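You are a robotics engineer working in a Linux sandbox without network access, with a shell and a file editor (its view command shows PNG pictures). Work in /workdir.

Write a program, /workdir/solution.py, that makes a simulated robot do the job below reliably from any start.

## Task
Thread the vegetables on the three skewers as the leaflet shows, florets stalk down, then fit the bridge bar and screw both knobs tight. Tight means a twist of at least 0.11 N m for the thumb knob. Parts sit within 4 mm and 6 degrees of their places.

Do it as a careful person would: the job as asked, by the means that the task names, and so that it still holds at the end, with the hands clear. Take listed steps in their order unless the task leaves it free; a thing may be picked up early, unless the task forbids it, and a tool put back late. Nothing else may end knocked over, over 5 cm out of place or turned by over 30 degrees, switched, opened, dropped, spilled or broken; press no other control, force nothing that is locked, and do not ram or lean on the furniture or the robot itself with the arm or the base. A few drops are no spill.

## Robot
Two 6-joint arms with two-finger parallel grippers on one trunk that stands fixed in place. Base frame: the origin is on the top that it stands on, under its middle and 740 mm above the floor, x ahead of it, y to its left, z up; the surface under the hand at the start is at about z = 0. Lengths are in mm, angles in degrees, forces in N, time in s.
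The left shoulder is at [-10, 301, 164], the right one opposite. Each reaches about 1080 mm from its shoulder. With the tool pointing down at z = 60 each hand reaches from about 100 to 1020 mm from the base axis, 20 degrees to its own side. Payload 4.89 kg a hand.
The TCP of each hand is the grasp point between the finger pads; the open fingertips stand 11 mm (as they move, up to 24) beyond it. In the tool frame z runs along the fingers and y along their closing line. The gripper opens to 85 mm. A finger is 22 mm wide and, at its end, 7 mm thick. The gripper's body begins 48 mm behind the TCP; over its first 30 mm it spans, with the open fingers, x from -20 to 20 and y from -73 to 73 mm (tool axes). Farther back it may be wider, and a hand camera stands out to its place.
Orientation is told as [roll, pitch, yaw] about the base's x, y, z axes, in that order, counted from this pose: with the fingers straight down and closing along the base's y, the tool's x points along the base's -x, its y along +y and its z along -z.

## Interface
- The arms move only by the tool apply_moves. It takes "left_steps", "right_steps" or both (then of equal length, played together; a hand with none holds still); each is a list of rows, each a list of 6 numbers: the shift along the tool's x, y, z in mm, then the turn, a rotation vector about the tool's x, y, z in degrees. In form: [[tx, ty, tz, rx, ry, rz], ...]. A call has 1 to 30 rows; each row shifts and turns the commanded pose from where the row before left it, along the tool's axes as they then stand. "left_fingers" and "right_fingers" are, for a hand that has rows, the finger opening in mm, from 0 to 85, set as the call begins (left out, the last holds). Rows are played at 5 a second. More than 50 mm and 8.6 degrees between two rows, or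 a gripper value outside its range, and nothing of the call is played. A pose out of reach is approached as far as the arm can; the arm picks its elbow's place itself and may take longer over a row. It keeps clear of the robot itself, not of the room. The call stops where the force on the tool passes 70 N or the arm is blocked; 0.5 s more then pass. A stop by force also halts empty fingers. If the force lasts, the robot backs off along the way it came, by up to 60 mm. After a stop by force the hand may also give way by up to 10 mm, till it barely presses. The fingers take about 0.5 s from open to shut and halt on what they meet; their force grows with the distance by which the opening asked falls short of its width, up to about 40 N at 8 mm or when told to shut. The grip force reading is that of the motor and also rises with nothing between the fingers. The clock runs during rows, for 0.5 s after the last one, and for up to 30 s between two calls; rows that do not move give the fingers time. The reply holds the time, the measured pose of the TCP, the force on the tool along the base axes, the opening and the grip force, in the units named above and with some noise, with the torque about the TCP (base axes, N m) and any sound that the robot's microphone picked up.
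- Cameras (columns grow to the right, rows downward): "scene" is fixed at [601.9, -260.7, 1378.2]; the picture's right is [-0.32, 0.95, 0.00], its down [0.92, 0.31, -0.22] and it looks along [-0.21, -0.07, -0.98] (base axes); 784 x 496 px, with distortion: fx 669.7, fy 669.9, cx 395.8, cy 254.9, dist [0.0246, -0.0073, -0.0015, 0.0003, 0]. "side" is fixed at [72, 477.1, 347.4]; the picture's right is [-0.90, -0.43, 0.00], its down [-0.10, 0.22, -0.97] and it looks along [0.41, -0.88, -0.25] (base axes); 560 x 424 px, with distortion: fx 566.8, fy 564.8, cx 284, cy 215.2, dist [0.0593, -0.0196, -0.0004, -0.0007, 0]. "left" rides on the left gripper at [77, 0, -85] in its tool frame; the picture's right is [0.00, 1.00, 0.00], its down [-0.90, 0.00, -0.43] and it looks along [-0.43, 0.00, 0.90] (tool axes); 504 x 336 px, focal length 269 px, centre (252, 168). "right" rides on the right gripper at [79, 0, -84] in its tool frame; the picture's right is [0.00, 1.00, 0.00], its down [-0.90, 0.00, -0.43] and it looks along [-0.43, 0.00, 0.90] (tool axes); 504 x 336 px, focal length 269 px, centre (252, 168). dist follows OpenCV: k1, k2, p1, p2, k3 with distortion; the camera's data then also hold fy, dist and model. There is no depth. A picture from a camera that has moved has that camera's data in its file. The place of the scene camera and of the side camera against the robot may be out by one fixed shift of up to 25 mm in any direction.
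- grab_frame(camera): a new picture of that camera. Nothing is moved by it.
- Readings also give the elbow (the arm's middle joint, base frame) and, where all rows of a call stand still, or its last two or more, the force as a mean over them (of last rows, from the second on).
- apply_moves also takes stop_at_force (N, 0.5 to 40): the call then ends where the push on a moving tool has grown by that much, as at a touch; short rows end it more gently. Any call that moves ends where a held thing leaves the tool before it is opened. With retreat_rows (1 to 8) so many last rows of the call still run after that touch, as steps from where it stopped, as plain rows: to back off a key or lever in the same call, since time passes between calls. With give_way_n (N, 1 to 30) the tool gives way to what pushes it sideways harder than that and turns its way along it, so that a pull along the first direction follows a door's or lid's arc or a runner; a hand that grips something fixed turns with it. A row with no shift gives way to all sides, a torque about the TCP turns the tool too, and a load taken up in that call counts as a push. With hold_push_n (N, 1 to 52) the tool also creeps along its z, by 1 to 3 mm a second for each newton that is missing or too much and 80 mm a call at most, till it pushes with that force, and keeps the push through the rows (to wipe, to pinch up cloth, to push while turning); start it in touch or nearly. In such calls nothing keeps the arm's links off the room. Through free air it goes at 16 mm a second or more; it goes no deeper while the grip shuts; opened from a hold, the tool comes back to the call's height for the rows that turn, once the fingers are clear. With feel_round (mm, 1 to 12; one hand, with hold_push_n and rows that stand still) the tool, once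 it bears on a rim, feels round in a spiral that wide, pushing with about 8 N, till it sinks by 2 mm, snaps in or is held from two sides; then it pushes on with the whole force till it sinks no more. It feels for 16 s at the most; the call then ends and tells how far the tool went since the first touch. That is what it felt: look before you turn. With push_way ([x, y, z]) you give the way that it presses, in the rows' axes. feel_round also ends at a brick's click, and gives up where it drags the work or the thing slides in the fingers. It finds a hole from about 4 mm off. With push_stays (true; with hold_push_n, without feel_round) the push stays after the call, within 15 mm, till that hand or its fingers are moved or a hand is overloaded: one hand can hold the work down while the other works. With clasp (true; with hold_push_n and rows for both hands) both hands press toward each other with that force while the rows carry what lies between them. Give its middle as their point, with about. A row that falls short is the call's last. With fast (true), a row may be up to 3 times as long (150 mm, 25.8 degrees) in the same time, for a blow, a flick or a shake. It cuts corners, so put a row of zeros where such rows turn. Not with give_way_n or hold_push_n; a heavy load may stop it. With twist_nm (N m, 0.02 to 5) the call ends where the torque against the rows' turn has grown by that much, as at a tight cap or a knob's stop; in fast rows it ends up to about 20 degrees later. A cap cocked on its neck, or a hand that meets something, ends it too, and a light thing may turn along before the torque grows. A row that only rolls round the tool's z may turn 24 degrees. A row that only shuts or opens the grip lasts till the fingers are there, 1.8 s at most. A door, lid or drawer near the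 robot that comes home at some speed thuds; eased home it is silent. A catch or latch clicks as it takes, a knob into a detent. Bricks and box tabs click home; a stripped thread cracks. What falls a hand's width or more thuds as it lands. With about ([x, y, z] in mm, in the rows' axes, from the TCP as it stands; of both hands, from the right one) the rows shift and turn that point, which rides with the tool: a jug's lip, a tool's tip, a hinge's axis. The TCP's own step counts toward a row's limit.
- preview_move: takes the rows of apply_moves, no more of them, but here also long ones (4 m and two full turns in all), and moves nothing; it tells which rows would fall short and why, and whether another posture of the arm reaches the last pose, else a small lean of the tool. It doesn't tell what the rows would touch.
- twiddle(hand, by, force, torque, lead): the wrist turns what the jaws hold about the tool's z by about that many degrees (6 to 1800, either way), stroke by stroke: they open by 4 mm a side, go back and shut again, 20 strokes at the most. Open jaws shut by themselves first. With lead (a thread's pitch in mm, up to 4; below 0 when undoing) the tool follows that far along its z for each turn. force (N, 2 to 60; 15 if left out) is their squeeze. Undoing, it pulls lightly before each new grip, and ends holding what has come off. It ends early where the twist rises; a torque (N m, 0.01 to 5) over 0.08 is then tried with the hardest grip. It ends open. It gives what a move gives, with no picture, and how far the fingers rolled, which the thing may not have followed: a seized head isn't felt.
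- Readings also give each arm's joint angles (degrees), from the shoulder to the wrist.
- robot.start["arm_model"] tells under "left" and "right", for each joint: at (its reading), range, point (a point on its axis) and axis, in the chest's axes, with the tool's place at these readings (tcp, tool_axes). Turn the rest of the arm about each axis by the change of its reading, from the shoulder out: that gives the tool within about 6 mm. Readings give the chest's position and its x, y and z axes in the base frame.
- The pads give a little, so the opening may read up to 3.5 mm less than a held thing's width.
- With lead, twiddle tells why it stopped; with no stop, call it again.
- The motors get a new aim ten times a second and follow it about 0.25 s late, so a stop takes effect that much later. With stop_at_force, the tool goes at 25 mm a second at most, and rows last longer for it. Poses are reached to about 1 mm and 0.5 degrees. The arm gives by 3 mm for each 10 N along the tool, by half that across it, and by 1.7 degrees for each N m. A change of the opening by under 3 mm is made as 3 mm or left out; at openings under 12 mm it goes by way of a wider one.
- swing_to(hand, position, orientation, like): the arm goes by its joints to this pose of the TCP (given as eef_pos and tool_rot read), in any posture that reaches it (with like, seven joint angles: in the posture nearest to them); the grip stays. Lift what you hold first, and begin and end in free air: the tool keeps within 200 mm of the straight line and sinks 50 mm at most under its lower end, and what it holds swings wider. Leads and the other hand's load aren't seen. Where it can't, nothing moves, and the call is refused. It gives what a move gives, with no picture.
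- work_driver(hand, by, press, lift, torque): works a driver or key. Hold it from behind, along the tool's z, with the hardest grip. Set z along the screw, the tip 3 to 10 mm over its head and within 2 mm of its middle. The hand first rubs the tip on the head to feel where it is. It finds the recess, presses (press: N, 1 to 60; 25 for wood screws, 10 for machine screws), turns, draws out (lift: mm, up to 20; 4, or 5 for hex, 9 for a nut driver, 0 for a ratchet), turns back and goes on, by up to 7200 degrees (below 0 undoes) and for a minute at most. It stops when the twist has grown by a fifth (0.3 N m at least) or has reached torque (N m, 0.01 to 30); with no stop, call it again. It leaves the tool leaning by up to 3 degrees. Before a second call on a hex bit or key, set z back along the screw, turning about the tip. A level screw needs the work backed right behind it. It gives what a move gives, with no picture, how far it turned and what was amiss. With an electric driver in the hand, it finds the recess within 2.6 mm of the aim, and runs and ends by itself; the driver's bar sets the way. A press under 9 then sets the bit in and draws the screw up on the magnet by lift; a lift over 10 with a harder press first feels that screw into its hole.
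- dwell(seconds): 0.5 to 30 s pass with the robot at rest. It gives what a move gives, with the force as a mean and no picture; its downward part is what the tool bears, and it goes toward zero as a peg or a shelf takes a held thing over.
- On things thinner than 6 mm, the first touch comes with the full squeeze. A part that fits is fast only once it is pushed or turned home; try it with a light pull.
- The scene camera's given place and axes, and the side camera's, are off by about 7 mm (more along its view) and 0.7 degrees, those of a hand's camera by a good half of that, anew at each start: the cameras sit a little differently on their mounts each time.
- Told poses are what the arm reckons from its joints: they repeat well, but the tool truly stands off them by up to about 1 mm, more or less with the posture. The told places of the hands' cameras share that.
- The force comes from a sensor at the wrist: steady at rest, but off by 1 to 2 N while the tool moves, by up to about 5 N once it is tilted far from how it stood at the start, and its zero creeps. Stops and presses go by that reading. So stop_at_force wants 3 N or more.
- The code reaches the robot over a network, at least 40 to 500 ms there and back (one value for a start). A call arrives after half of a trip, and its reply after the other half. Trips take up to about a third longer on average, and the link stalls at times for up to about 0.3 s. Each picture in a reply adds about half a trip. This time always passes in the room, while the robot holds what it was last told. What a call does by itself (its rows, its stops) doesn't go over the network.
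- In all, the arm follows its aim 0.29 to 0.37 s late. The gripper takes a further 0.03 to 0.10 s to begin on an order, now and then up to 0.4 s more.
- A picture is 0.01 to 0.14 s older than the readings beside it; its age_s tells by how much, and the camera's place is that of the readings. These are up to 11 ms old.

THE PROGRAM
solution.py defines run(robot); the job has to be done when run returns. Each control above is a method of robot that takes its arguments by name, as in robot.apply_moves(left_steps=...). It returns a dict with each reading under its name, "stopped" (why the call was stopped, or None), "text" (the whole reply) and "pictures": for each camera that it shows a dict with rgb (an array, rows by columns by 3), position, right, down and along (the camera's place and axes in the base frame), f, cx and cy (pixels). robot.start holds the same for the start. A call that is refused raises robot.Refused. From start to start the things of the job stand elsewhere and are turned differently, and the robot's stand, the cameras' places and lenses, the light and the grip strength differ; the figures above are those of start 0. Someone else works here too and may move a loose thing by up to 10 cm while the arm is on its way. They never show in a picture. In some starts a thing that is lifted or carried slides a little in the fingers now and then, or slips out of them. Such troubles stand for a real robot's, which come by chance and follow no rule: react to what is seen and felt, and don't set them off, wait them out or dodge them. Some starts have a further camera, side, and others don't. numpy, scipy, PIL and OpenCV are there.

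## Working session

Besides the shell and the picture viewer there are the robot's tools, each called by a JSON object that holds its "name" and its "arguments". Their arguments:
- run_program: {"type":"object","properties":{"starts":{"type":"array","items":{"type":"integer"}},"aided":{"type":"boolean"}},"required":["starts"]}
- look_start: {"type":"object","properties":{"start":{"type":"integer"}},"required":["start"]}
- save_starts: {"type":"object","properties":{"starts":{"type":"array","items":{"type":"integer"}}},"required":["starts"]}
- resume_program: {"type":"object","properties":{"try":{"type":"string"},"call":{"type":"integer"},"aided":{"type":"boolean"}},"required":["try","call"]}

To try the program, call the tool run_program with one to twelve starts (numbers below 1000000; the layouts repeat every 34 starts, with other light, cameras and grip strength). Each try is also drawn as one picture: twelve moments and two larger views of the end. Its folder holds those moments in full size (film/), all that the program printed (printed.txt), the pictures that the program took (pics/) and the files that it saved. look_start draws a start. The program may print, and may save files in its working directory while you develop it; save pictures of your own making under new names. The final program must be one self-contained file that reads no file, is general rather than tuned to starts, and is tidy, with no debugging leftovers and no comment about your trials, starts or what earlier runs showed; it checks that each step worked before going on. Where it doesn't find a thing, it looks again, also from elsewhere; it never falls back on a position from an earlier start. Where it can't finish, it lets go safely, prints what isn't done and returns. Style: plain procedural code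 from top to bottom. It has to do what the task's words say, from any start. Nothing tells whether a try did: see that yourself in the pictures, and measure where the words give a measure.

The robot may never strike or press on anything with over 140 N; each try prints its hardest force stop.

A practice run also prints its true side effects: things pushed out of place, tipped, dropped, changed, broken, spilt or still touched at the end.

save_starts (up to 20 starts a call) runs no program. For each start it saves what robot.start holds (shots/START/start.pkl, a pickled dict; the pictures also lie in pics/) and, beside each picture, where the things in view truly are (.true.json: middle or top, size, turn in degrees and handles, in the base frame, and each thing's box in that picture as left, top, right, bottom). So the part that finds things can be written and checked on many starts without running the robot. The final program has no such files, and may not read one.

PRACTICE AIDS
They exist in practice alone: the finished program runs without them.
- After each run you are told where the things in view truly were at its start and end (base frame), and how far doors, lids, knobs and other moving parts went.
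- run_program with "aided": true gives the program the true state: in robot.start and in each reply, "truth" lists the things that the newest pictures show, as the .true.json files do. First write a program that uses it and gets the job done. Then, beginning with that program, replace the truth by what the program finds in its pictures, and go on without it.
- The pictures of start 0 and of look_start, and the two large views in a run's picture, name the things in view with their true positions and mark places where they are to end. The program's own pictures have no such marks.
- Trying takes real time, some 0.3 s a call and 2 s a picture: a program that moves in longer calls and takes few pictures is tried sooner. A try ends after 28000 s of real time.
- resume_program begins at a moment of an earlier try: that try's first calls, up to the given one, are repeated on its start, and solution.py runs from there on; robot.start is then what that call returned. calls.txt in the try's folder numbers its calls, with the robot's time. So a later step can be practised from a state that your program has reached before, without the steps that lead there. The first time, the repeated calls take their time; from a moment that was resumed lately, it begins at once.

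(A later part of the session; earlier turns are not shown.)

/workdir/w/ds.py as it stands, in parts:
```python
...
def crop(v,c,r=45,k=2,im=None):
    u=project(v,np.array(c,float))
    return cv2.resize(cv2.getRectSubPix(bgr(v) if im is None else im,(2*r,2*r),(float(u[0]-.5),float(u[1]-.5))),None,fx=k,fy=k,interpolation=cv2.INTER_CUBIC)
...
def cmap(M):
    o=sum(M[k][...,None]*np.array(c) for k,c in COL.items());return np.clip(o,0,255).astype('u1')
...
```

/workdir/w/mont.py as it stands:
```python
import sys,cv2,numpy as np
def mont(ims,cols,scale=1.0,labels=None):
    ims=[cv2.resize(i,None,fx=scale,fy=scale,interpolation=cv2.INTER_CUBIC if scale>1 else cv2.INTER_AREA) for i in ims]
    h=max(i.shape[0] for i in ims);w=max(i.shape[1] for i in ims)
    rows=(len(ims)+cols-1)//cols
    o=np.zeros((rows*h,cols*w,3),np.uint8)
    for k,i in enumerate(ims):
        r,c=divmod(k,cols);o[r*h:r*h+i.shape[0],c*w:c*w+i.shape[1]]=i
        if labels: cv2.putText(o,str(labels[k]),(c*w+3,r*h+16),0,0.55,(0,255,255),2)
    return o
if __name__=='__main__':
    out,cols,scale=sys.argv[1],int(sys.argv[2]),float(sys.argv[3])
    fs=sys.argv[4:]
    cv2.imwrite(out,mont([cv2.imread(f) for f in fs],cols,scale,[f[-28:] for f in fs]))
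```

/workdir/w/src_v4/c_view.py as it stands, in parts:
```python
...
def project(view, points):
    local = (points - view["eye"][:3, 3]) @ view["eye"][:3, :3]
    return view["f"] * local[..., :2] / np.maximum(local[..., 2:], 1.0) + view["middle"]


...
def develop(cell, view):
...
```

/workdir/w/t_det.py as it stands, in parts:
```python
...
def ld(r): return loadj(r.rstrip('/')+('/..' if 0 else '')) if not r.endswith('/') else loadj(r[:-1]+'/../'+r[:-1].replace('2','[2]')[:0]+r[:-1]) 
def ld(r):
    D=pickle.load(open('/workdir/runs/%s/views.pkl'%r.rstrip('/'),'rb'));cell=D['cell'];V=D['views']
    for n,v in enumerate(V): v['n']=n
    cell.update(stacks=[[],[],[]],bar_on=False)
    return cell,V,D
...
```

```bash
cd /workdir && cat src/i_thread.py src/j_job.py
```

```text
# ---------------------------------------------------------------- threading

THREAD_PITCH = 1.0
TIGHT = 0.11
STROKE = 90
OFFSETS = np.stack(np.meshgrid(*[np.arange(-6.0, 6.1, 0.3)] * 2), -1)


def on_skewer(cell, index, z, spin=0.0):
    """A part's pose on a skewer, with its middle at this height and turned by so much against the stand."""
    return make_pose(skewer_foot(cell["stand"], index) + z * UP, cell["stand"][:3, :3] @ turn(spin * UP))


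def seat_height(cell, kind, index):
    """The height of the part's middle when it is home."""
    return stack_top(cell, index) + HEIGHT["bar"] * (kind == "knob") + HEIGHT[kind] / 2


def plan_threading(cell, hand, kind, grip, index):
    """The ways to bring the held part down a skewer, as (its turn against the stand, its lowest height), best first."""
    askew = np.degrees(np.arccos(np.clip(-grip[2, 2], -1, 1)))
    if askew > {"knob": 4.0, "bar": 31.0}.get(kind, MOST_LEAN + 3):
        return []
    spins = np.arange(0, 360, {"bar": 180, "pepper": 90}.get(kind, 15))
    above = SKEWER_TOP + HEIGHT[kind] / 2
    palm = (np.linalg.inv(grip) @ [0, 0, PALM + 5, 1])[2] / max(grip[2, 2] ** 2, 0.3)
    lowest = max(seat_height(cell, kind, index), SKEWER_TOP - palm) + np.array([0, 12, 25]) * (kind != "knob")
    heights = np.r_[np.minimum(lowest, above), above, above + 35]
    tools = np.array([[on_skewer(cell, index, z, spin) for z in heights] for spin in spins]) @ np.linalg.inv(grip)
    room = feasible(dict(cell, bar_on=False), hand, tools, WIDTH[kind] + 10, spare=index)
    plans = [(3 * abs(np.sin(np.radians(spin))) + 2 * level + 0.2 * max(8 - left[level:].min(), 0)
              + abs(solve_joints(cell, hand, tool[3])[0][0, 5]) / 120, spin, heights[level])
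             for spin, left, tool in zip(spins, room, tools) for level in range(3) if left[level:].min() > -1]
    return [plan[1:] for plan in sorted(plans)]


def sight_skewer(cell, index, spin):
    """Measures the stand from above the skewer, checks the held part's seat in the fingers, and holds the part ready."""
    hold = cell["hold"]
    hand, kind, load = hold["hand"], hold["kind"], load_balls(hold["kind"], hold["grip"])
    for _ in range(3):
        before = cell["stand"]
        ready = on_skewer(cell, index, SKEWER_TOP + HEIGHT[kind] / 2 + 30, spin) @ np.linalg.inv(hold["grip"])
        across = unit(ready[:3, 1] * [1, 1, 0])
        upright = make_pose(ready[:3, 3] + 20 * np.cross(across, -UP), np.c_[np.cross(across, -UP), across, -UP])
        if not any(holds(cell) and travel(cell, hand, pose, load=load) for pose in (upright, ready)) or not holds(cell):
            return False
        view = look(cell, hand)
        hold["slid"] = slide_seen(cell, view) > 3.5
        if hold["slid"]:
            return False
        blot_out(view["free"], view, corners_of(kind, view["tool"] @ hold["grip"]))
        if not measure_stand(cell, [view]):
            view = look_at(cell, hand, before[:3, 3], 380, slant=10, fingers=None, load=load)
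            if view is None or not measure_stand(cell, [view]):
                return False
        if distance(before, cell["stand"]) < 15 and abs(heading(before) - heading(cell["stand"])) < 10:
            near = distance(pose_of(cell, hand), ready) < 25 and alike(pose_of(cell, hand), ready)
            return near or travel(cell, hand, ready, load=load)
    return False


def expected_offset(cell, hand, tool):
    """How far from its measured place a hole should find the tip, by where the earlier ones did. One share of
    that is taken to be fixed in the room, the other to turn with the tool."""
    def shares(pose):
        return np.c_[np.eye(2), unit(pose[:2, :2].T).T]

    slopes = np.vstack([1.2 * np.eye(4)] + [shares(pose) for pose, _ in cell["entries"][hand]])
    offsets = np.hstack([np.zeros(4)] + [offset for _, offset in cell["entries"][hand]])
    return shares(tool) @ np.linalg.lstsq(slopes, offsets, rcond=None)[0]


def next_offset(kind, expected, misses):
    """Where to try next. A miss (x, y, depth) sinks the deeper, the nearer the pointed tip was to the hole's middle."""
    belief = np.exp(-np.hypot(np.linalg.norm(OFFSETS - expected, axis=-1), 0.5) / 1.3)
    if misses:
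        off = np.linalg.norm(OFFSETS[..., None, :] - np.array(misses)[:, :2], axis=-1)
        rest = np.array(misses)[:, 2] - 0.85 * np.maximum((3.0 if kind == "knob" else 3.6) - off, 0)
        flat = (rest.sum(-1, keepdims=True) + 0.25 * 0.5) / (len(misses) + 0.25)
        belief *= np.prod((1 + ((rest - flat) / 0.8) ** 2) ** -2 * (ramp(off, 0.5, 1.3) + 0.03), axis=-1)
        belief *= np.exp(-(flat[..., 0] - 0.5) ** 2 / 3)
    return OFFSETS.reshape(-1, 2)[np.argmax(ndimage.gaussian_filter(belief, 2))]


def peck(cell, hand, aim):
    """Comes down gently on the skewer's tip at this tool pose, and goes on a little way where the hole takes the tip."""
    stopped = move_straight(cell, hand, shifted(aim, 3.5 * UP), 4, stop_at_force=4)
    if not stopped and distance(pose_of(cell, hand), aim) > 0.35:
        stopped = move_straight(cell, hand, shifted(aim, 2.5 * UP), 4, stop_at_force=4)
    if not stopped:
        move_straight(cell, hand, shifted(aim, -7 * UP), 0.8, stop_at_force=3.2)


def slide_down(cell, hand, z, force):
    tool = pose_of(cell, hand)
    return move_straight(cell, hand, shifted(tool, (z - tool[2, 3]) * UP), 3.5, stop_at_force=force, give_way_n=3)


def guide_home(cell, hand, z):
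    """Takes the part down the skewer; where it catches on the way, eases it off and tries a little aside."""
    for aside in ((0, 0, 2), (0.8, 0, 2), (-1.6, 0, 2), (0.8, 0.8, 2), (0, -1.6, 2)):
        if not slide_down(cell, hand, z, 8) or pose_of(cell, hand)[2, 3] < z + 12:
            return
        lift(cell, hand, np.array(aside))


def enter(cell, index, spin, lowest, pecks):
    """Feels for the skewer's tip round its measured place and guides the held part down. Returns whether it is on."""
    hold, misses = cell["hold"], []
    hand, kind = hold["hand"], hold["kind"]
    touching, deepest = on_skewer(cell, index, np.array([[SKEWER_TOP + HEIGHT[kind] / 2], [lowest]]), spin) @ np.linalg.inv(hold["grip"])
    expected = expected_offset(cell, hand, touching)
    if move_straight(cell, hand, shifted(touching, np.r_[expected, 14]), 12, stop_at_force=8):
        return False
    for _ in range(pecks):
        peck(cell, hand, shifted(touching, np.r_[next_offset(kind, expected, misses), 0]))
        tool = pose_of(cell, hand)
        offset = (tool - touching)[:3, 3] * [1, 1, -1]
        if holds(cell) and offset[2] > 4.5:
            if kind != "knob":
                slide_down(cell, hand, touching[2, 3] - 14, 6)
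            hold["slid"] = slide_seen(cell, look(cell, hand)) > 5
        depth = touching[2, 3] - pose_of(cell, hand)[2, 3]
        if holds(cell) and not hold["slid"] and depth > (4.5 if kind == "knob" else 11):
            cell["entries"][hand].append((touching, np.clip(offset[:2], -3, 3)))
            if kind != "knob":
                guide_home(cell, hand, deepest[2, 3])
            return True
        misses.append(offset)
        lift(cell, hand, (max(depth, 0) + 4) * UP)
        if depth < -2:
            hold["grip"] = np.linalg.inv(tool) @ shifted(tool @ hold["grip"], depth * UP)
        if depth < -2 or hold["slid"] or not holds(cell):
            break
    return False


def let_go(cell, hand):
    """Opens the fingers a little and draws them up, clear of the skewers."""
    set_fingers(cell, hand, opening_of(cell, hand) + 10)
    lift(cell, hand, (SKEWER_TOP + 62 - pose_of(cell, hand)[2, 3]) * UP, 15)


def turn_knob(cell, hand):
    """Screws the knob between the fingers down till its twist first rises."""
    for _ in range(5):
        try:
            cell["reading"] = cell["robot"].twiddle(hand=hand, by=720, lead=THREAD_PITCH, torque=1.5 * TIGHT)
        except cell["robot"].Refused:
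            return
        if cell["reading"]["stopped"]:
            return


def twists(cell, hand, step, count):
    """Rolls the tool in small steps, and returns the twist against it after each. Ends early once that stays high."""
    felt = []
    while len(felt) < count and (len(felt) < 7 or np.mean(felt[-6:]) < 2.5 * TIGHT):
        play(cell, hand, [[0, 0, 0, 0, 0, step]])
        felt.append(cell["reading"][hand + "_torque"][2] * np.sign(step))
    return np.array(felt)


def feels_tight(cell, hand):
    """Rocks the knob a little back and forth. Returns whether it bears well over the twist asked for, both ways."""
    back, forth = [np.median(twists(cell, hand, step, 7)[2:]) for step in (-0.5, 0.75)]
    return back > 1.3 * TIGHT and (back + forth) / 2 > 1.7 * TIGHT


def tighten(cell, hand, tool, least):
    """Turns the knob on, in at least so many strokes, till it feels tight. Returns the number of strokes, or None."""
    for strokes in range(9):
        move_straight(cell, hand, make_pose(tool[:3, 3], turn(STROKE / 2 * UP) @ tool[:3, :3]))
        play(cell, hand, [STILL] * 5, 0)
        tight = strokes >= least and feels_tight(cell, hand)
        runs_free = not tight and twists(cell, hand, 4, STROKE // 4).max() < 0.6 * TIGHT
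        set_fingers(cell, hand, 42)
        if tight:
            return strokes
        if runs_free:
            turn_knob(cell, hand)
    return None


def try_knob(cell, index, least):
    """Takes hold of a knob on its skewer and tightens it. Returns the number of strokes that took, or None."""
    grip, z = plain_grip("knob"), seat_height(cell, "knob", index)
    for hand in (cell["hand"], OTHER[cell["hand"]]):
        spins = [spin for spin, _ in plan_threading(as_if_parked(cell, OTHER[hand]), hand, "knob", grip, index)]
        spins = [spin for spin in spins if all((spin + more) % 360 in spins for more in range(-STROKE // 2, STROKE // 2 + 1, 15))]
        for spin in spins[:9:3]:
            above = on_skewer(cell, index, z + 50, spin) @ np.linalg.inv(grip)
            if use_hand(cell, hand) and travel(cell, hand, above, 45) and measure_stand(cell, [look(cell, hand)]):
                tool = on_skewer(cell, index, z + 0.5, spin) @ np.linalg.inv(grip)
                tool = shifted(tool, np.r_[expected_offset(cell, hand, tool), 0])
                blocked = move_straight(cell, hand, shifted(tool, 30 * UP)) or move_straight(cell, hand, tool, 4, stop_at_force=5)
                strokes = None if blocked else tighten(cell, hand, tool, least)
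                let_go(cell, hand)
                if not blocked:
                    return strokes
    return None


def tighten_knobs(cell, indices):
    """The stacks settle under the bar, and tightening one knob eases the other. So the knobs are taken in turn
    till one that needs no further stroke follows one that was left tight."""
    for visit, index in enumerate(indices * 4):
        strokes = try_knob(cell, index, int(visit < len(indices)))
        if strokes is None:
            cell["tight"].discard(index)
        else:
            cell["tight"] = {index} if strokes else cell["tight"] | {index}
        if cell["tight"] == set(indices):
            return


def seen_on_skewer(cell, kind, index, view):
    """Whether the view shows a part of this kind at its place on the skewer, by its colour and its edges."""
    seat = on_skewer(cell, index, seat_height(cell, kind, index))
    fits = [fit_shape(kind, seat @ make_pose([0, 0, 0], way), [view], [0.5, 0.5, 1.5, 1, 1, 10], (6, 4, 3, 3))
            for way in next(lying_ways(kind))]
    pose, scores = max(fits, key=lambda fit: fit[1]["all"])
    radius = {"corn": 18.0, "bar": 8.0, "knob": 8.0}.get(kind, 12.0)
    pixels = project(view, carry(pose, rings((radius, min(HEIGHT[kind] / 2, 11)))))
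    colour = sample(view["maps"]["metal" if kind == "bar" else kind] * view["free"], pixels).mean()
    return min(colour, scores["all"]) > 0.3


def thread(cell, index):
    """Puts the held part on a skewer and lets go of it there. Returns whether it did."""
    hold = cell["hold"]
    hand, kind = hold["hand"], hold["kind"]
    for pecks in (7, 7, 12):
        for spin, lowest in plan_threading(cell, hand, kind, hold["grip"], index)[:9:3]:
            if not hold["slid"] and sight_skewer(cell, index, spin):
                break
        else:
            return False
        if enter(cell, index, spin, lowest, pecks):
            if kind == "knob":
                turn_knob(cell, hand)
            let_go(cell, hand)
            return True
        lift(cell, hand, 25 * UP)
    return False


# ---------------------------------------------------------------- the job

def next_part(cell, kind, search):
    """The likeliest loose part of this kind that has not been tried too often; those seen for sure come first."""
    parts = [part for part in cell["parts"] if part["kind"] == kind and len(part["hands failed"]) <= search + 4 * part["sure"]]
    return min(parts, default=None,
               key=lambda part: doubt(cell, part["pose"], part["score"] + part["sure"]) + 200 * len(part["hands failed"]))


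def fetch(cell, part, index):
    """Gets the part into the hand that suits it best. Returns whether it did."""
    for _ in range(2):
        hand = choose_hand(cell, part, index)
        views = examine(cell, hand, part) if use_hand(cell, hand) else None
        part["sure"] = views is not None
        if views is None or tilt(part["pose"]) < 5 and part["kind"] != "pepper" or choose_hand(cell, part, index) == hand:
            break
    if views and take(cell, hand, part, index, views):
        return True
    part["hands failed"].append(hand)
    look_round(cell, part["kind"], part["pose"][:3, 3])
    return False


def shows_threaded(cell, kind, index, felt):
    """Looks whether a part sits on the skewer: one view must show it where it was felt to go on, else two."""
    hand, view = cell["hand"], look(cell, cell["hand"])
    first = seen_on_skewer(cell, kind, index, view)
    if first and felt:
        return True
    top = skewer_foot(cell["stand"], index) + stack_top(cell, index) * UP
    other = look_at(cell, hand, top, 240, [view], slant=18)
    if other is None or not measure_stand(cell, [view, other]):
        return felt
    return (any if felt else all)(seen_on_skewer(cell, kind, index, each) for each in (view, other))


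def fit_part(cell, kind, index):
    """Gets one part of this kind onto the skewer. Returns whether it is there."""
    for search, attempt in itertools.product(range(4), range(9)):
        if search and not attempt:
            survey(cell, search)
        part = next_part(cell, kind, search // 2)
        if part is not None and fetch(cell, part, index):
            hand = cell["hand"]
            threaded = holds(cell) and thread(cell, index)
            if holds(cell):
                put_down(cell)
            if holds(cell):
                return False
            place, cell["hold"] = pose_of(cell, hand)[:3, 3], None
            over_skewer = np.linalg.norm(place[:2] - skewer_foot(cell["stand"], index)[:2]) < 45
            if (threaded or over_skewer) and shows_threaded(cell, kind, index, threaded):
                return True
            look_round(cell, kind, place)
    return False


def do_job(cell):
    """Goes through the leaflet's steps, and stops at the first that fails."""
    if not any(survey(cell, again) for again in range(3)):
        return
    for layer in LAYERS:
        for index, kind in enumerate(layer):
            if not fit_part(cell, kind, index):
                return
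            cell["stacks"][index].append(kind)
    cell["bar_on"] = fit_part(cell, "bar", 1)
    if cell["bar_on"]:
        tighten_knobs(cell, [index for index in (0, 2) if fit_part(cell, "knob", index)])


def stand_back(cell):
    """Sets down what a hand may still hold, and takes the hand away."""
    hand = cell["hand"]
    if holds(cell):
        tool = pose_of(cell, hand)
        move_straight(cell, hand, shifted(tool, -tool[2, 3] * UP), 5, stop_at_force=4)
        let_go(cell, hand)
    if hand:
        park(cell, hand)


def run(robot):
    cell = begin(robot)
    do_job(cell)
    stand_back(cell)
    undone = [f"{kind} in layer {number + 1} of the {SKEWERS[index]} skewer" for number, layer in enumerate(LAYERS)
              for index, kind in enumerate(layer) if len(cell["stacks"][index]) <= number]
    undone += ["bridge bar"] * (not cell["bar_on"]) + [f"{SKEWERS[index]} knob" for index in (0, 2) if index not in cell["tight"]]
    print("Not done: " + ", ".join(undone) if undone else "Done: all threaded, the bar is on and both knobs are tight.")
```

```bash
cd /workdir && cat w/t_det.py | head -80; cat w/ds.py; cat w/ed.py; grep -n "" runs/021_start2/log.txt | sed -n 1,400p | cut -c1-230 | awk -F: '$1>=0' | grep -n "floret" | head -80
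```

```text
from ds import *
RUNS=['019_start2/','019_start32','019_start7','019_start24','019_start15','019_start22','016_start30','016_start13','014_start12']
def ld(r): return loadj(r.rstrip('/')+('/..' if 0 else '')) if not r.endswith('/') else loadj(r[:-1]+'/../'+r[:-1].replace('2','[2]')[:0]+r[:-1]) 
def ld(r):
    D=pickle.load(open('/workdir/runs/%s/views.pkl'%r.rstrip('/'),'rb'));cell=D['cell'];V=D['views']
    for n,v in enumerate(V): v['n']=n
    cell.update(stacks=[[],[],[]],bar_on=False)
    return cell,V,D
def survey_test(r):
    cell,V,D=ld(r);sv=[v for v in V[:24] if v['tag']=='survey']
    for v in sv: develop(cell,v)
    ch=cell['chart']=top_view(cell,sv)
    T={tuple(t['centre']):t for v in sv for t in v['all'] or []}
    out=[]
    for k in HEIGHT:
        tr=[np.array(c) for c,t in T.items() if KIND.get(t['name'][:4])==k];C=candidates(ch,k)
        good=[max([s for p,s in C if np.linalg.norm(p[:2,3]-c[:2])<15],default=0) for c in tr]
        bad=[(s,p) for p,s in C if all(np.linalg.norm(p[:2,3]-c[:2])>=15 for c in tr)]
        def what(p):
            t=min(T.values(),key=lambda t:np.linalg.norm(np.array(t['centre'][:2])-p[:2,3]))
            return KIND.get(t['name'][:4],'leaf')[:4] if np.linalg.norm(np.array(t['centre'][:2])-p[:2,3])<20 else '%d,%d'%tuple(p[:2,3]-cell['stand'][:2,3])
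        out.append('   %-9s %s | %d: %s'%(k,' '.join('%.2f'%g for g in good),len(bad),' '.join('%.2f(%s)'%(s,what(p)) for s,p in bad[:4])))
    print(r);print('\n'.join(out))
    return ch
if __name__=='__main__':
    ims=[cmap(survey_test(r))[::-1,::-1][20:250,40:450] for r in RUNS]
    cv2.imwrite('w/a.png',np.vstack([np.hstack(ims[i:i+3]) for i in (0,3,6)]))
import sys,pickle,glob,os
sys.path.insert(0,'/workdir/w')
from mont import mont
for f in sorted(glob.glob('/workdir/src/[a-y]_*.py')): exec(compile(open(f).read(),f,'exec'))
def load(run):
    D=pickle.load(open(glob.glob(f'/workdir/runs/{run}*/views.pkl')[0],'rb'))
    V=D['views']
    cell=dict(shoulder={'left':np.array([60.,420,164]),'right':np.array([60.,-420,164])},stacks=[[],[],[]],bar_on=False,stand=None,calibrated=set(),camera_error={h:np.eye(4) for h in SIDE})
    cell['gains']={h:colour_gains([v['raw'] for v in V if v['hand']==h and v['tag'] in('start','survey')]) for h in SIDE}
    for v in V: develop(cell,v)
    return cell,V,D['truth']
def bgr(v): return np.clip(v['rgb'][...,::-1],0,255).astype('u1').copy()
def crop(v,c,r=45,k=2,im=None):
    u=project(v,np.array(c,float))
    return cv2.resize(cv2.getRectSubPix(bgr(v) if im is None else im,(2*r,2*r),(float(u[0]-.5),float(u[1]-.5))),None,fx=k,fy=k,interpolation=cv2.INTER_CUBIC)
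def loadc(run):
    f=f'/workdir/w/cal_{run}.pkl'
    cell,V,T=load(run)
    if not os.path.exists(f):
        for h in SIDE:
            vs=[v for v in V if v['hand']==h]
            if len(vs)>3: calibrate(cell,h,vs)
        pickle.dump(cell['camera_error'],open(f,'wb'))
    cell['camera_error']=pickle.load(open(f,'rb'));cell['calibrated']=set(SIDE)
    for v in V: develop(cell,v)
    return cell,V,T
def ortho(v,pose,xr,yr,z=0,k=4):
    X,Y=np.meshgrid(np.arange(xr[0],xr[1],1/k)+.5/k,np.arange(yr[0],yr[1],1/k)+.5/k)
    P=carry(pose,np.stack([X,Y,0*X+z],-1).reshape(-1,3)).reshape(X.shape+(3,))
    u=project(v,P).astype('f4')-.5
    return cv2.remap(bgr(v),u[...,0],u[...,1],cv2.INTER_CUBIC)
def grid(im,xr,yr,k,xs=(),ys=(),c=(0,255,255)):
    o=im.copy()
    for x in xs: o[::3,int((x-xr[0])*k)]=c
    for y in ys: o[int((y-yr[0])*k),::3]=c
    return o
def tpose(t): return make_pose(t['centre'],turn([0,0,t['yaw']]))
np.set_printoptions(precision=2,suppress=True,linewidth=160)
COL={'wood':(40,80,120),'white':(230,230,230),'tray':(255,80,0),'corn':(0,160,255),'flesh':(0,255,0),'peel':(0,110,0),'pepper':(0,0,255),'floret':(255,0,255),'knob':(160,160,0)}
def cmap(M):
    o=sum(M[k][...,None]*np.array(c) for k,c in COL.items());return np.clip(o,0,255).astype('u1')
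KIND={'corn':'corn','pepp':'pepper','cour':'courgette','core':'floret','thum':'knob','brid':'bar','roas':'stand'}
def overlay(v,kind,P,r=45,k=3,reach=3,c=None):
    c=P[:3,3] if c is None else c
    u=project(v,np.array(c,float));im=crop(v,c,r,k)
    for pts,out,mat,role in contours(kind,P,v):
        px=project(v,pts);off,pl=nearest_edges(v,px,out,mat,role,reach)
        for p,e,w in zip(px,px+out*off[:,None],pl):
            q=((p-u+r)*k).astype(int);cv2.circle(im,tuple(q.tolist()),1,(0,255,255),-1)
            q=((e-u+r)*k).astype(int)
            if w>.3: cv2.circle(im,tuple(q.tolist()),1,(255,0,0),-1)
    return im
def fs(s): return ' '.join('%s%.2f'%(k[0],s[k]) for k in sorted(s))
def loadj(run,calibrated=True):
    """a run of the full pipeline"""
    D=pickle.load(open(glob.glob(f'/workdir/runs/{run}*/views.pkl')[0],'rb'))
    cell=D['cell'];V=D['views']
    if not calibrated: cell['calibrated']=set();cell['camera_error']={h:np.eye(4) for h in SIDE}
    for n,v in enumerate(V): develop(cell,v);v['n']=n
    cell['survey']=[v for v in V if v['tag'] in('start','survey')]
    return cell,V,D
def tthing(T,kind,p=None):
    c=[t for t in T if KIND.get(t['name'][:4])==kind]
    return c if p is None else min(c,key=lambda t:np.linalg.norm(np.array(t['centre'])-p))
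s=path=None
def edit(p):
    global s,path
    save();path='/workdir/'+p;s=open(path).read()
def save():
    if path: open(path,'w').write(s)
def sub(a,b,new):
    global s
    i=s.index(a);j=s.index(b,i) if b else len(s)
    s=s[:i]+new+s[j:]
def rep(a,b):
    global s
    assert a in s,a
    s=s.replace(a,b)
import atexit;atexit.register(save)
3:3:  44   31  survey True wall -549.2461319956319 leaflets [[534.0, -342.0, 81.0], [576.0, 366.0, 522.0]] parts {'corn': 3, 'courgette': 6, 'pepper': 4, 'floret': 6, 'knob': 6, 'bar': 6}
36:36: 233  192  === floret on 1
37:37: 242  200    measure_part floret [ 485.5 -246.2   24. ] tilt 0.0 yaw 120.7 score 0.47 v[44, 45] err [32.5  1.8  8. ] true tilt 0 yaw -162.0
41:41: 260  213    measure_part floret [ 452.6 -247.7   16. ] tilt 0.0 yaw 0.6 score 0.71 v[48, 49] err [-0.4  0.3  0. ] true tilt 0 yaw -162.0
72:72: 450  386  === floret on 2
76:76: 484  410    measure_part floret [ 530.9 -428.5   16. ] tilt 0.0 yaw -2.3 score 0.75 v[80, 81] err [-1.1 -0.5  0. ] true tilt 0 yaw -172.0
83:83: 524  444  === floret on 0
87:87: 555  467    measure_part floret [ 270.3 -425.3   24. ] tilt 0.0 yaw 20.0 score 0.71 v[91, 92] err [-0.7 -0.3  0. ] true tilt 0 yaw -171.0
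116:116: 732  601   survey True wall -549.2461319956319 leaflets [[534.0, -342.0, 81.0], [579.0, 366.0, 522.0]] parts {'corn': 1, 'courgette': 6, 'pepper': 2, 'floret': 7, 'knob': 9, 'bar': 6}
144:144: 917  740   survey True wall -549.2461319956319 leaflets [[534.0, -342.0, 81.0], [579.0, 366.0, 522.0]] parts {'corn': 1, 'courgette': 6, 'pepper': 2, 'floret': 7, 'knob': 10, 'bar': 6}
154:154: 978  789    measure_part floret [ 314.4 -381.3   24.6] tilt 65.5 yaw 122.0 score 0.60 v[196, 197] err [-0.6 -0.3 -0.4] true tilt 56 yaw 151.0
```

```bash
cd /workdir && sed -n 83,162p runs/021_start2/log.txt | cut -c1-200
```

```text
 524  444  === floret on 0
 533  452   examine NOT THERE [464.  21.  16.]
 540  457    measure_stand [0.91][ 358.6 -116.9   -0. ] tilt 0.0 yaw -89.8 err [-0.4  1.1  0. ] true tilt 0 yaw -90.0 v90
 540  457   look_round [([269.0, -429.0], 0.59, 0), ([482.0, 240.0], 0.62, 0), ([389.0, -93.0], 0.28, 0)]
 555  467    measure_part floret [ 270.3 -425.3   24. ] tilt 0.0 yaw 20.0 score 0.71 v[91, 92] err [-0.7 -0.3  0. ] true tilt 0 yaw -171.0
 568  477   take left ok [ 0.2  0.  15.4] askew 0.3 w 37.7 10.0N F [0.0, 0.2, -0.3]
 570  478    STOP ['sight_skewer'] [ 335.6 -334.9  156.2] w 34.5 0.1N F [-0.2, -0.6, 0.0] stopped in row 5 (left hand): the held thing left the tool; the commanded pose is now the measured one
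 570  478   sight_skewer FAILED
 570  478   sight_skewer FAILED
 570  478   sight_skewer FAILED
 577  483    measure_stand [0.89][ 357.8 -117.3   -0. ] tilt 0.0 yaw -89.2 err [-1.2  0.7  0. ] true tilt 0 yaw -90.0 v96
 577  483   look_round [([467.0, -309.0], 0.49, 0), ([482.0, 240.0], 0.62, 0), ([389.0, -93.0], 0.28, 0)]
 586  491   examine NOT THERE [ 467. -309.   16.]
 594  496    measure_stand [0.95][ 358.7 -117.    -0. ] tilt 0.0 yaw -89.8 err [-0.3  1.   0. ] true tilt 0 yaw -90.0 v100
 594  496   look_round [([482.0, 240.0], 0.62, 0), ([389.0, -93.0], 0.28, 0), ([284.0, 33.0], 0.36, 0)]
 603  504   examine NOT THERE [482. 240.  16.]
 610  509    measure_stand [0.59]FAILED v104
 610  509   look_round [([389.0, -93.0], 0.28, 0), ([284.0, 33.0], 0.36, 0), ([464.0, 36.0], 0.38, 0)]
 621  518   examine NOT THERE [389. -93.  16.]
 629  523    measure_stand [0.98][ 358.3 -116.9    0. ] tilt 0.0 yaw -89.7 err [-0.7  1.1  0. ] true tilt 0 yaw -90.0 v108
 629  523   look_round [([464.0, 63.0], 0.48, 0), ([389.0, -93.0], 0.28, 1), ([464.0, 36.0], 0.38, 0)]
 639  531   examine NOT THERE [464.  63.  16.]
 646  535    measure_stand [0.88][ 358.4 -116.9   -0. ] tilt 0.0 yaw -89.7 err [-0.6  1.1  0. ] true tilt 0 yaw -90.0 v112
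 646  535   look_round [([389.0, -93.0], 0.28, 1), ([464.0, -105.0], 0.34, 0), ([344.0, 30.0], 0.33, 0)]
 655  543   examine NOT THERE [ 464. -105.   16.]
 662  548    measure_stand [0.98][ 358.5 -116.8    0. ] tilt 0.0 yaw -89.7 err [-0.5  1.2  0. ] true tilt 0 yaw -90.0 v116
 662  548   look_round [([389.0, -93.0], 0.28, 1), ([371.0, -303.0], 0.41, 0), ([281.0, 36.0], 0.34, 0)]
 672  556   examine NOT THERE [ 371. -303.   16.]
 679  560    measure_stand [0.96][ 358.3 -117.3   -0. ] tilt 0.0 yaw -89.4 err [-0.7  0.7  0. ] true tilt 0 yaw -90.0 v120
 679  561   look_round [([389.0, -93.0], 0.28, 1), ([281.0, 36.0], 0.34, 0), ([446.0, 72.0], 0.36, 0)]
 689  569   examine NOT THERE [281.  36.  16.]
 697  575    measure_stand [0.87, 0.87][ 358.2 -115.6   -0. ] tilt 0.0 yaw -89.7 err [-0.8  2.4  0. ] true tilt 0 yaw -90.0 v124
 697  575   look_round [([389.0, -93.0], 0.28, 1), ([359.0, 36.0], 0.34, 0), ([467.0, 36.0], 0.38, 0)]
 732  601   survey True wall -549.2461319956319 leaflets [[534.0, -342.0, 81.0], [579.0, 366.0, 522.0]] parts {'corn': 1, 'courgette': 6, 'pepper': 2, 'floret': 7, 'knob': 9, 'bar': 6}
 742  609   examine NOT THERE [467.  36.  16.]
 749  614    measure_stand [0.85, 0.85][ 358.  -116.6   -0. ] tilt 0.0 yaw -89.8 err [-1.   1.4  0. ] true tilt 0 yaw -90.0 v140
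 749  614   look_round [([389.0, -93.0], 0.28, 1), ([284.0, 36.0], 0.38, 0), ([320.0, 33.0], 0.35, 0)]
 759  622   examine NOT THERE [284.  36.  16.]
 766  627    measure_stand [0.87, 0.86][ 358.1 -115.8   -0. ] tilt 0.0 yaw -89.8 err [-0.9  2.2  0. ] true tilt 0 yaw -90.0 v144
 766  627   look_round [([389.0, -93.0], 0.28, 1), ([284.0, 36.0], 0.38, 1), ([320.0, 33.0], 0.35, 0)]
 776  635   examine NOT THERE [320.  33.  16.]
 783  639    measure_stand [0.88][ 358.2 -115.7   -0. ] tilt 0.0 yaw -89.5 err [-0.8  2.3  0. ] true tilt 0 yaw -90.0 v148
 783  639   look_round [([389.0, -93.0], 0.28, 1), ([467.0, 36.0], 0.37, 0), ([404.0, 135.0], 0.43, 0)]
 793  647   examine NOT THERE [467.  36.  16.]
 800  652    measure_stand [0.93][ 358.3 -116.    -0. ] tilt 0.0 yaw -89.7 err [-0.7  2.   0. ] true tilt 0 yaw -90.0 v152
 800  652   look_round [([287.0, 36.0], 0.48, 0), ([389.0, -93.0], 0.28, 1), ([293.0, 144.0], 0.49, 0)]
 809  660   examine NOT THERE [287.  36.  16.]
 816  665    measure_stand [0.88, 0.88][ 357.8 -116.    -0. ] tilt 0.0 yaw -89.5 err [-1.2  2.   0. ] true tilt 0 yaw -90.0 v156
 816  665   look_round [([389.0, -93.0], 0.28, 1), ([467.0, 36.0], 0.37, 1), ([416.0, 30.0], 0.31, 0)]
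 826  673   examine NOT THERE [416.  30.  16.]
 833  677    measure_stand [0.89][ 358.4 -116.6   -0. ] tilt 0.0 yaw -89.7 err [-0.6  1.4  0. ] true tilt 0 yaw -90.0 v160
 833  677   look_round [([284.0, 30.0], 0.41, 0), ([389.0, -93.0], 0.28, 1), ([467.0, 36.0], 0.37, 1)]
 843  685   examine NOT THERE [284.  30.  16.]
 850  690    measure_stand [0.77, 0.77][ 357.7 -116.8   -0. ] tilt 0.0 yaw -89.7 err [-1.3  1.2  0. ] true tilt 0 yaw -90.0 v164
 850  690   look_round [([389.0, -93.0], 0.28, 1), ([467.0, 36.0], 0.37, 1), ([464.0, 84.0], 0.32, 0)]
 860  698   examine NOT THERE [464.  84.  16.]
 866  702    measure_stand [0.87][ 358.3 -117.    -0. ] tilt 0.0 yaw -89.7 err [-0.7  1.   0. ] true tilt 0 yaw -90.0 v168
 866  702   look_round [([389.0, -93.0], 0.28, 1), ([347.0, 30.0], 0.34, 0), ([464.0, -81.0], 0.29, 0)]
 876  710   examine NOT THERE [347.  30.  16.]
 883  715    measure_stand [0.9][ 358.1 -116.7   -0. ] tilt 0.0 yaw -89.6 err [-0.9  1.3  0. ] true tilt 0 yaw -90.0 v172
 883  715   look_round [([389.0, -93.0], 0.28, 1), ([347.0, 30.0], 0.34, 1), ([464.0, -81.0], 0.29, 0)]
 917  740   survey True wall -549.2461319956319 leaflets [[534.0, -342.0, 81.0], [579.0, 366.0, 522.0]] parts {'corn': 1, 'courgette': 6, 'pepper': 2, 'floret': 7, 'knob': 10, 'bar': 6}
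 929  751   examine NOT THERE [464.  36.  16.]
 936  756    measure_stand [0.96][ 358.8 -117.2   -0. ] tilt 0.0 yaw -89.7 err [-0.2  0.8  0. ] true tilt 0 yaw -90.0 v187
 936  756   look_round [([389.0, -93.0], 0.28, 1), ([467.0, -105.0], 0.33, 0), ([287.0, 39.0], 0.32, 0)]
 946  764   examine NOT THERE [ 467. -105.   16.]
 953  769    measure_stand [0.98][ 358.7 -117.    -0. ] tilt 0.0 yaw -89.7 err [-0.3  1.   0. ] true tilt 0 yaw -90.0 v191
 953  769   look_round [([386.0, -162.0], 0.31, 0), ([389.0, -93.0], 0.28, 1), ([467.0, 93.0], 0.44, 0)]
 962  777   examine NOT THERE [ 386. -162.   16.]
 969  781    measure_stand [0.96][ 358.8 -116.9   -0. ] tilt 0.0 yaw -89.7 err [-0.2  1.1  0. ] true tilt 0 yaw -90.0 v195
 969  781   look_round [([320.0, -393.0], 0.56, 0), ([386.0, -162.0], 0.31, 1), ([389.0, -93.0], 0.28, 1)]
 978  789    measure_part floret [ 314.4 -381.3   24.6] tilt 65.5 yaw 122.0 score 0.60 v[196, 197] err [-0.6 -0.3 -0.4] true tilt 56 yaw 151.0
 996  802   take left ok [-5.2  0.  15.4] askew 7.3 w 38.3 13.8N F [-2.4, -1.2, -1.5]
1004  809    slide_seen 1.1 of 40 v200 err [-2.4  0.1 -0. ] true tilt 1 yaw -37.0
1004  809    measure_stand [0.97][ 358.8 -117.3   -0. ] tilt 0.0 yaw -89.8 err [-0.2  0.7  0. ] true tilt 0 yaw -90.0 v200
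1014  819    slide_seen 1.0 of 40 v201 err [-2.1 -0.3  0.8] true tilt 7 yaw -38.0
1018  829   enter True spin 0 aim [-0.1 -0. ] (-0.0,-0.2)7.6
1022  834    seen_on_skewer True v202 err [-1.3  0.6  0. ] true tilt 0 yaw -38.0
1022  834  === pepper on 1
1036  844    measure_part pepper [ 464.2 -480.6    6. ] tilt 0.0 yaw -32.3 score 0.74 v[203, 204] err [ 0.2 -0.6  0. ] true tilt 0 yaw -32.0
```

```bash
cd /workdir && cat > w/t1.py <<'E'
from t_det import *
cell,V,D=ld('021_start2')
for n in range(90,112): print(n,V[n]['tag'],V[n]['t'],V[n]['hand'])
ims=[]
c=[315,-381,24]
for n in range(90,200):
    v=V[n];develop(cell,v);u=project(v,np.array(c,float))
    if v['t']>565 and 10<u[0]<494 and 10<u[1]<326 and (np.array(c)-v['eye'][:3,3])@v['eye'][:3,2]>0:
        im=crop(v,c,40,2);cm=crop(v,c,40,2,cmap(v['maps']))
        cv2.putText(im,'%d'%n,(2,12),0,.45,(0,0,255));ims.append(np.vstack([im,cm]))
print(len(ims))
ims=ims[:27]
while len(ims)%9: ims.append(ims[0]*0)
cv2.imwrite('w/a.png',np.vstack([np.hstack(ims[i:i+9]) for i in range(0,len(ims),9)]))
E
python w/t1.py
```

```text
90 fit_part/look_round 540.5 left
91 fit_part/examine 546.7 left
92 fit_part/examine 555.4 left
93 fit_part/take 559.4 left
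94 fit_part/take 566.8 left
95 fit_part/look_round 572.4 left
96 fit_part/look_round 577.2 left
97 fit_part/examine 581.5 left
98 fit_part/examine 586.3 left
99 fit_part/look_round 589.9 left
100 fit_part/look_round 594.6 left
101 fit_part/examine 601.2 left
102 fit_part/examine 603.3 left
103 fit_part/look_round 605.9 left
104 fit_part/look_round 610.7 left
105 fit_part/examine 616.3 left
106 fit_part/examine 621.1 left
107 fit_part/look_round 625.0 left
108 fit_part/look_round 629.7 left
109 fit_part/examine 634.5 left
110 fit_part/examine 639.2 left
111 fit_part/look_round 641.4 left
27
```

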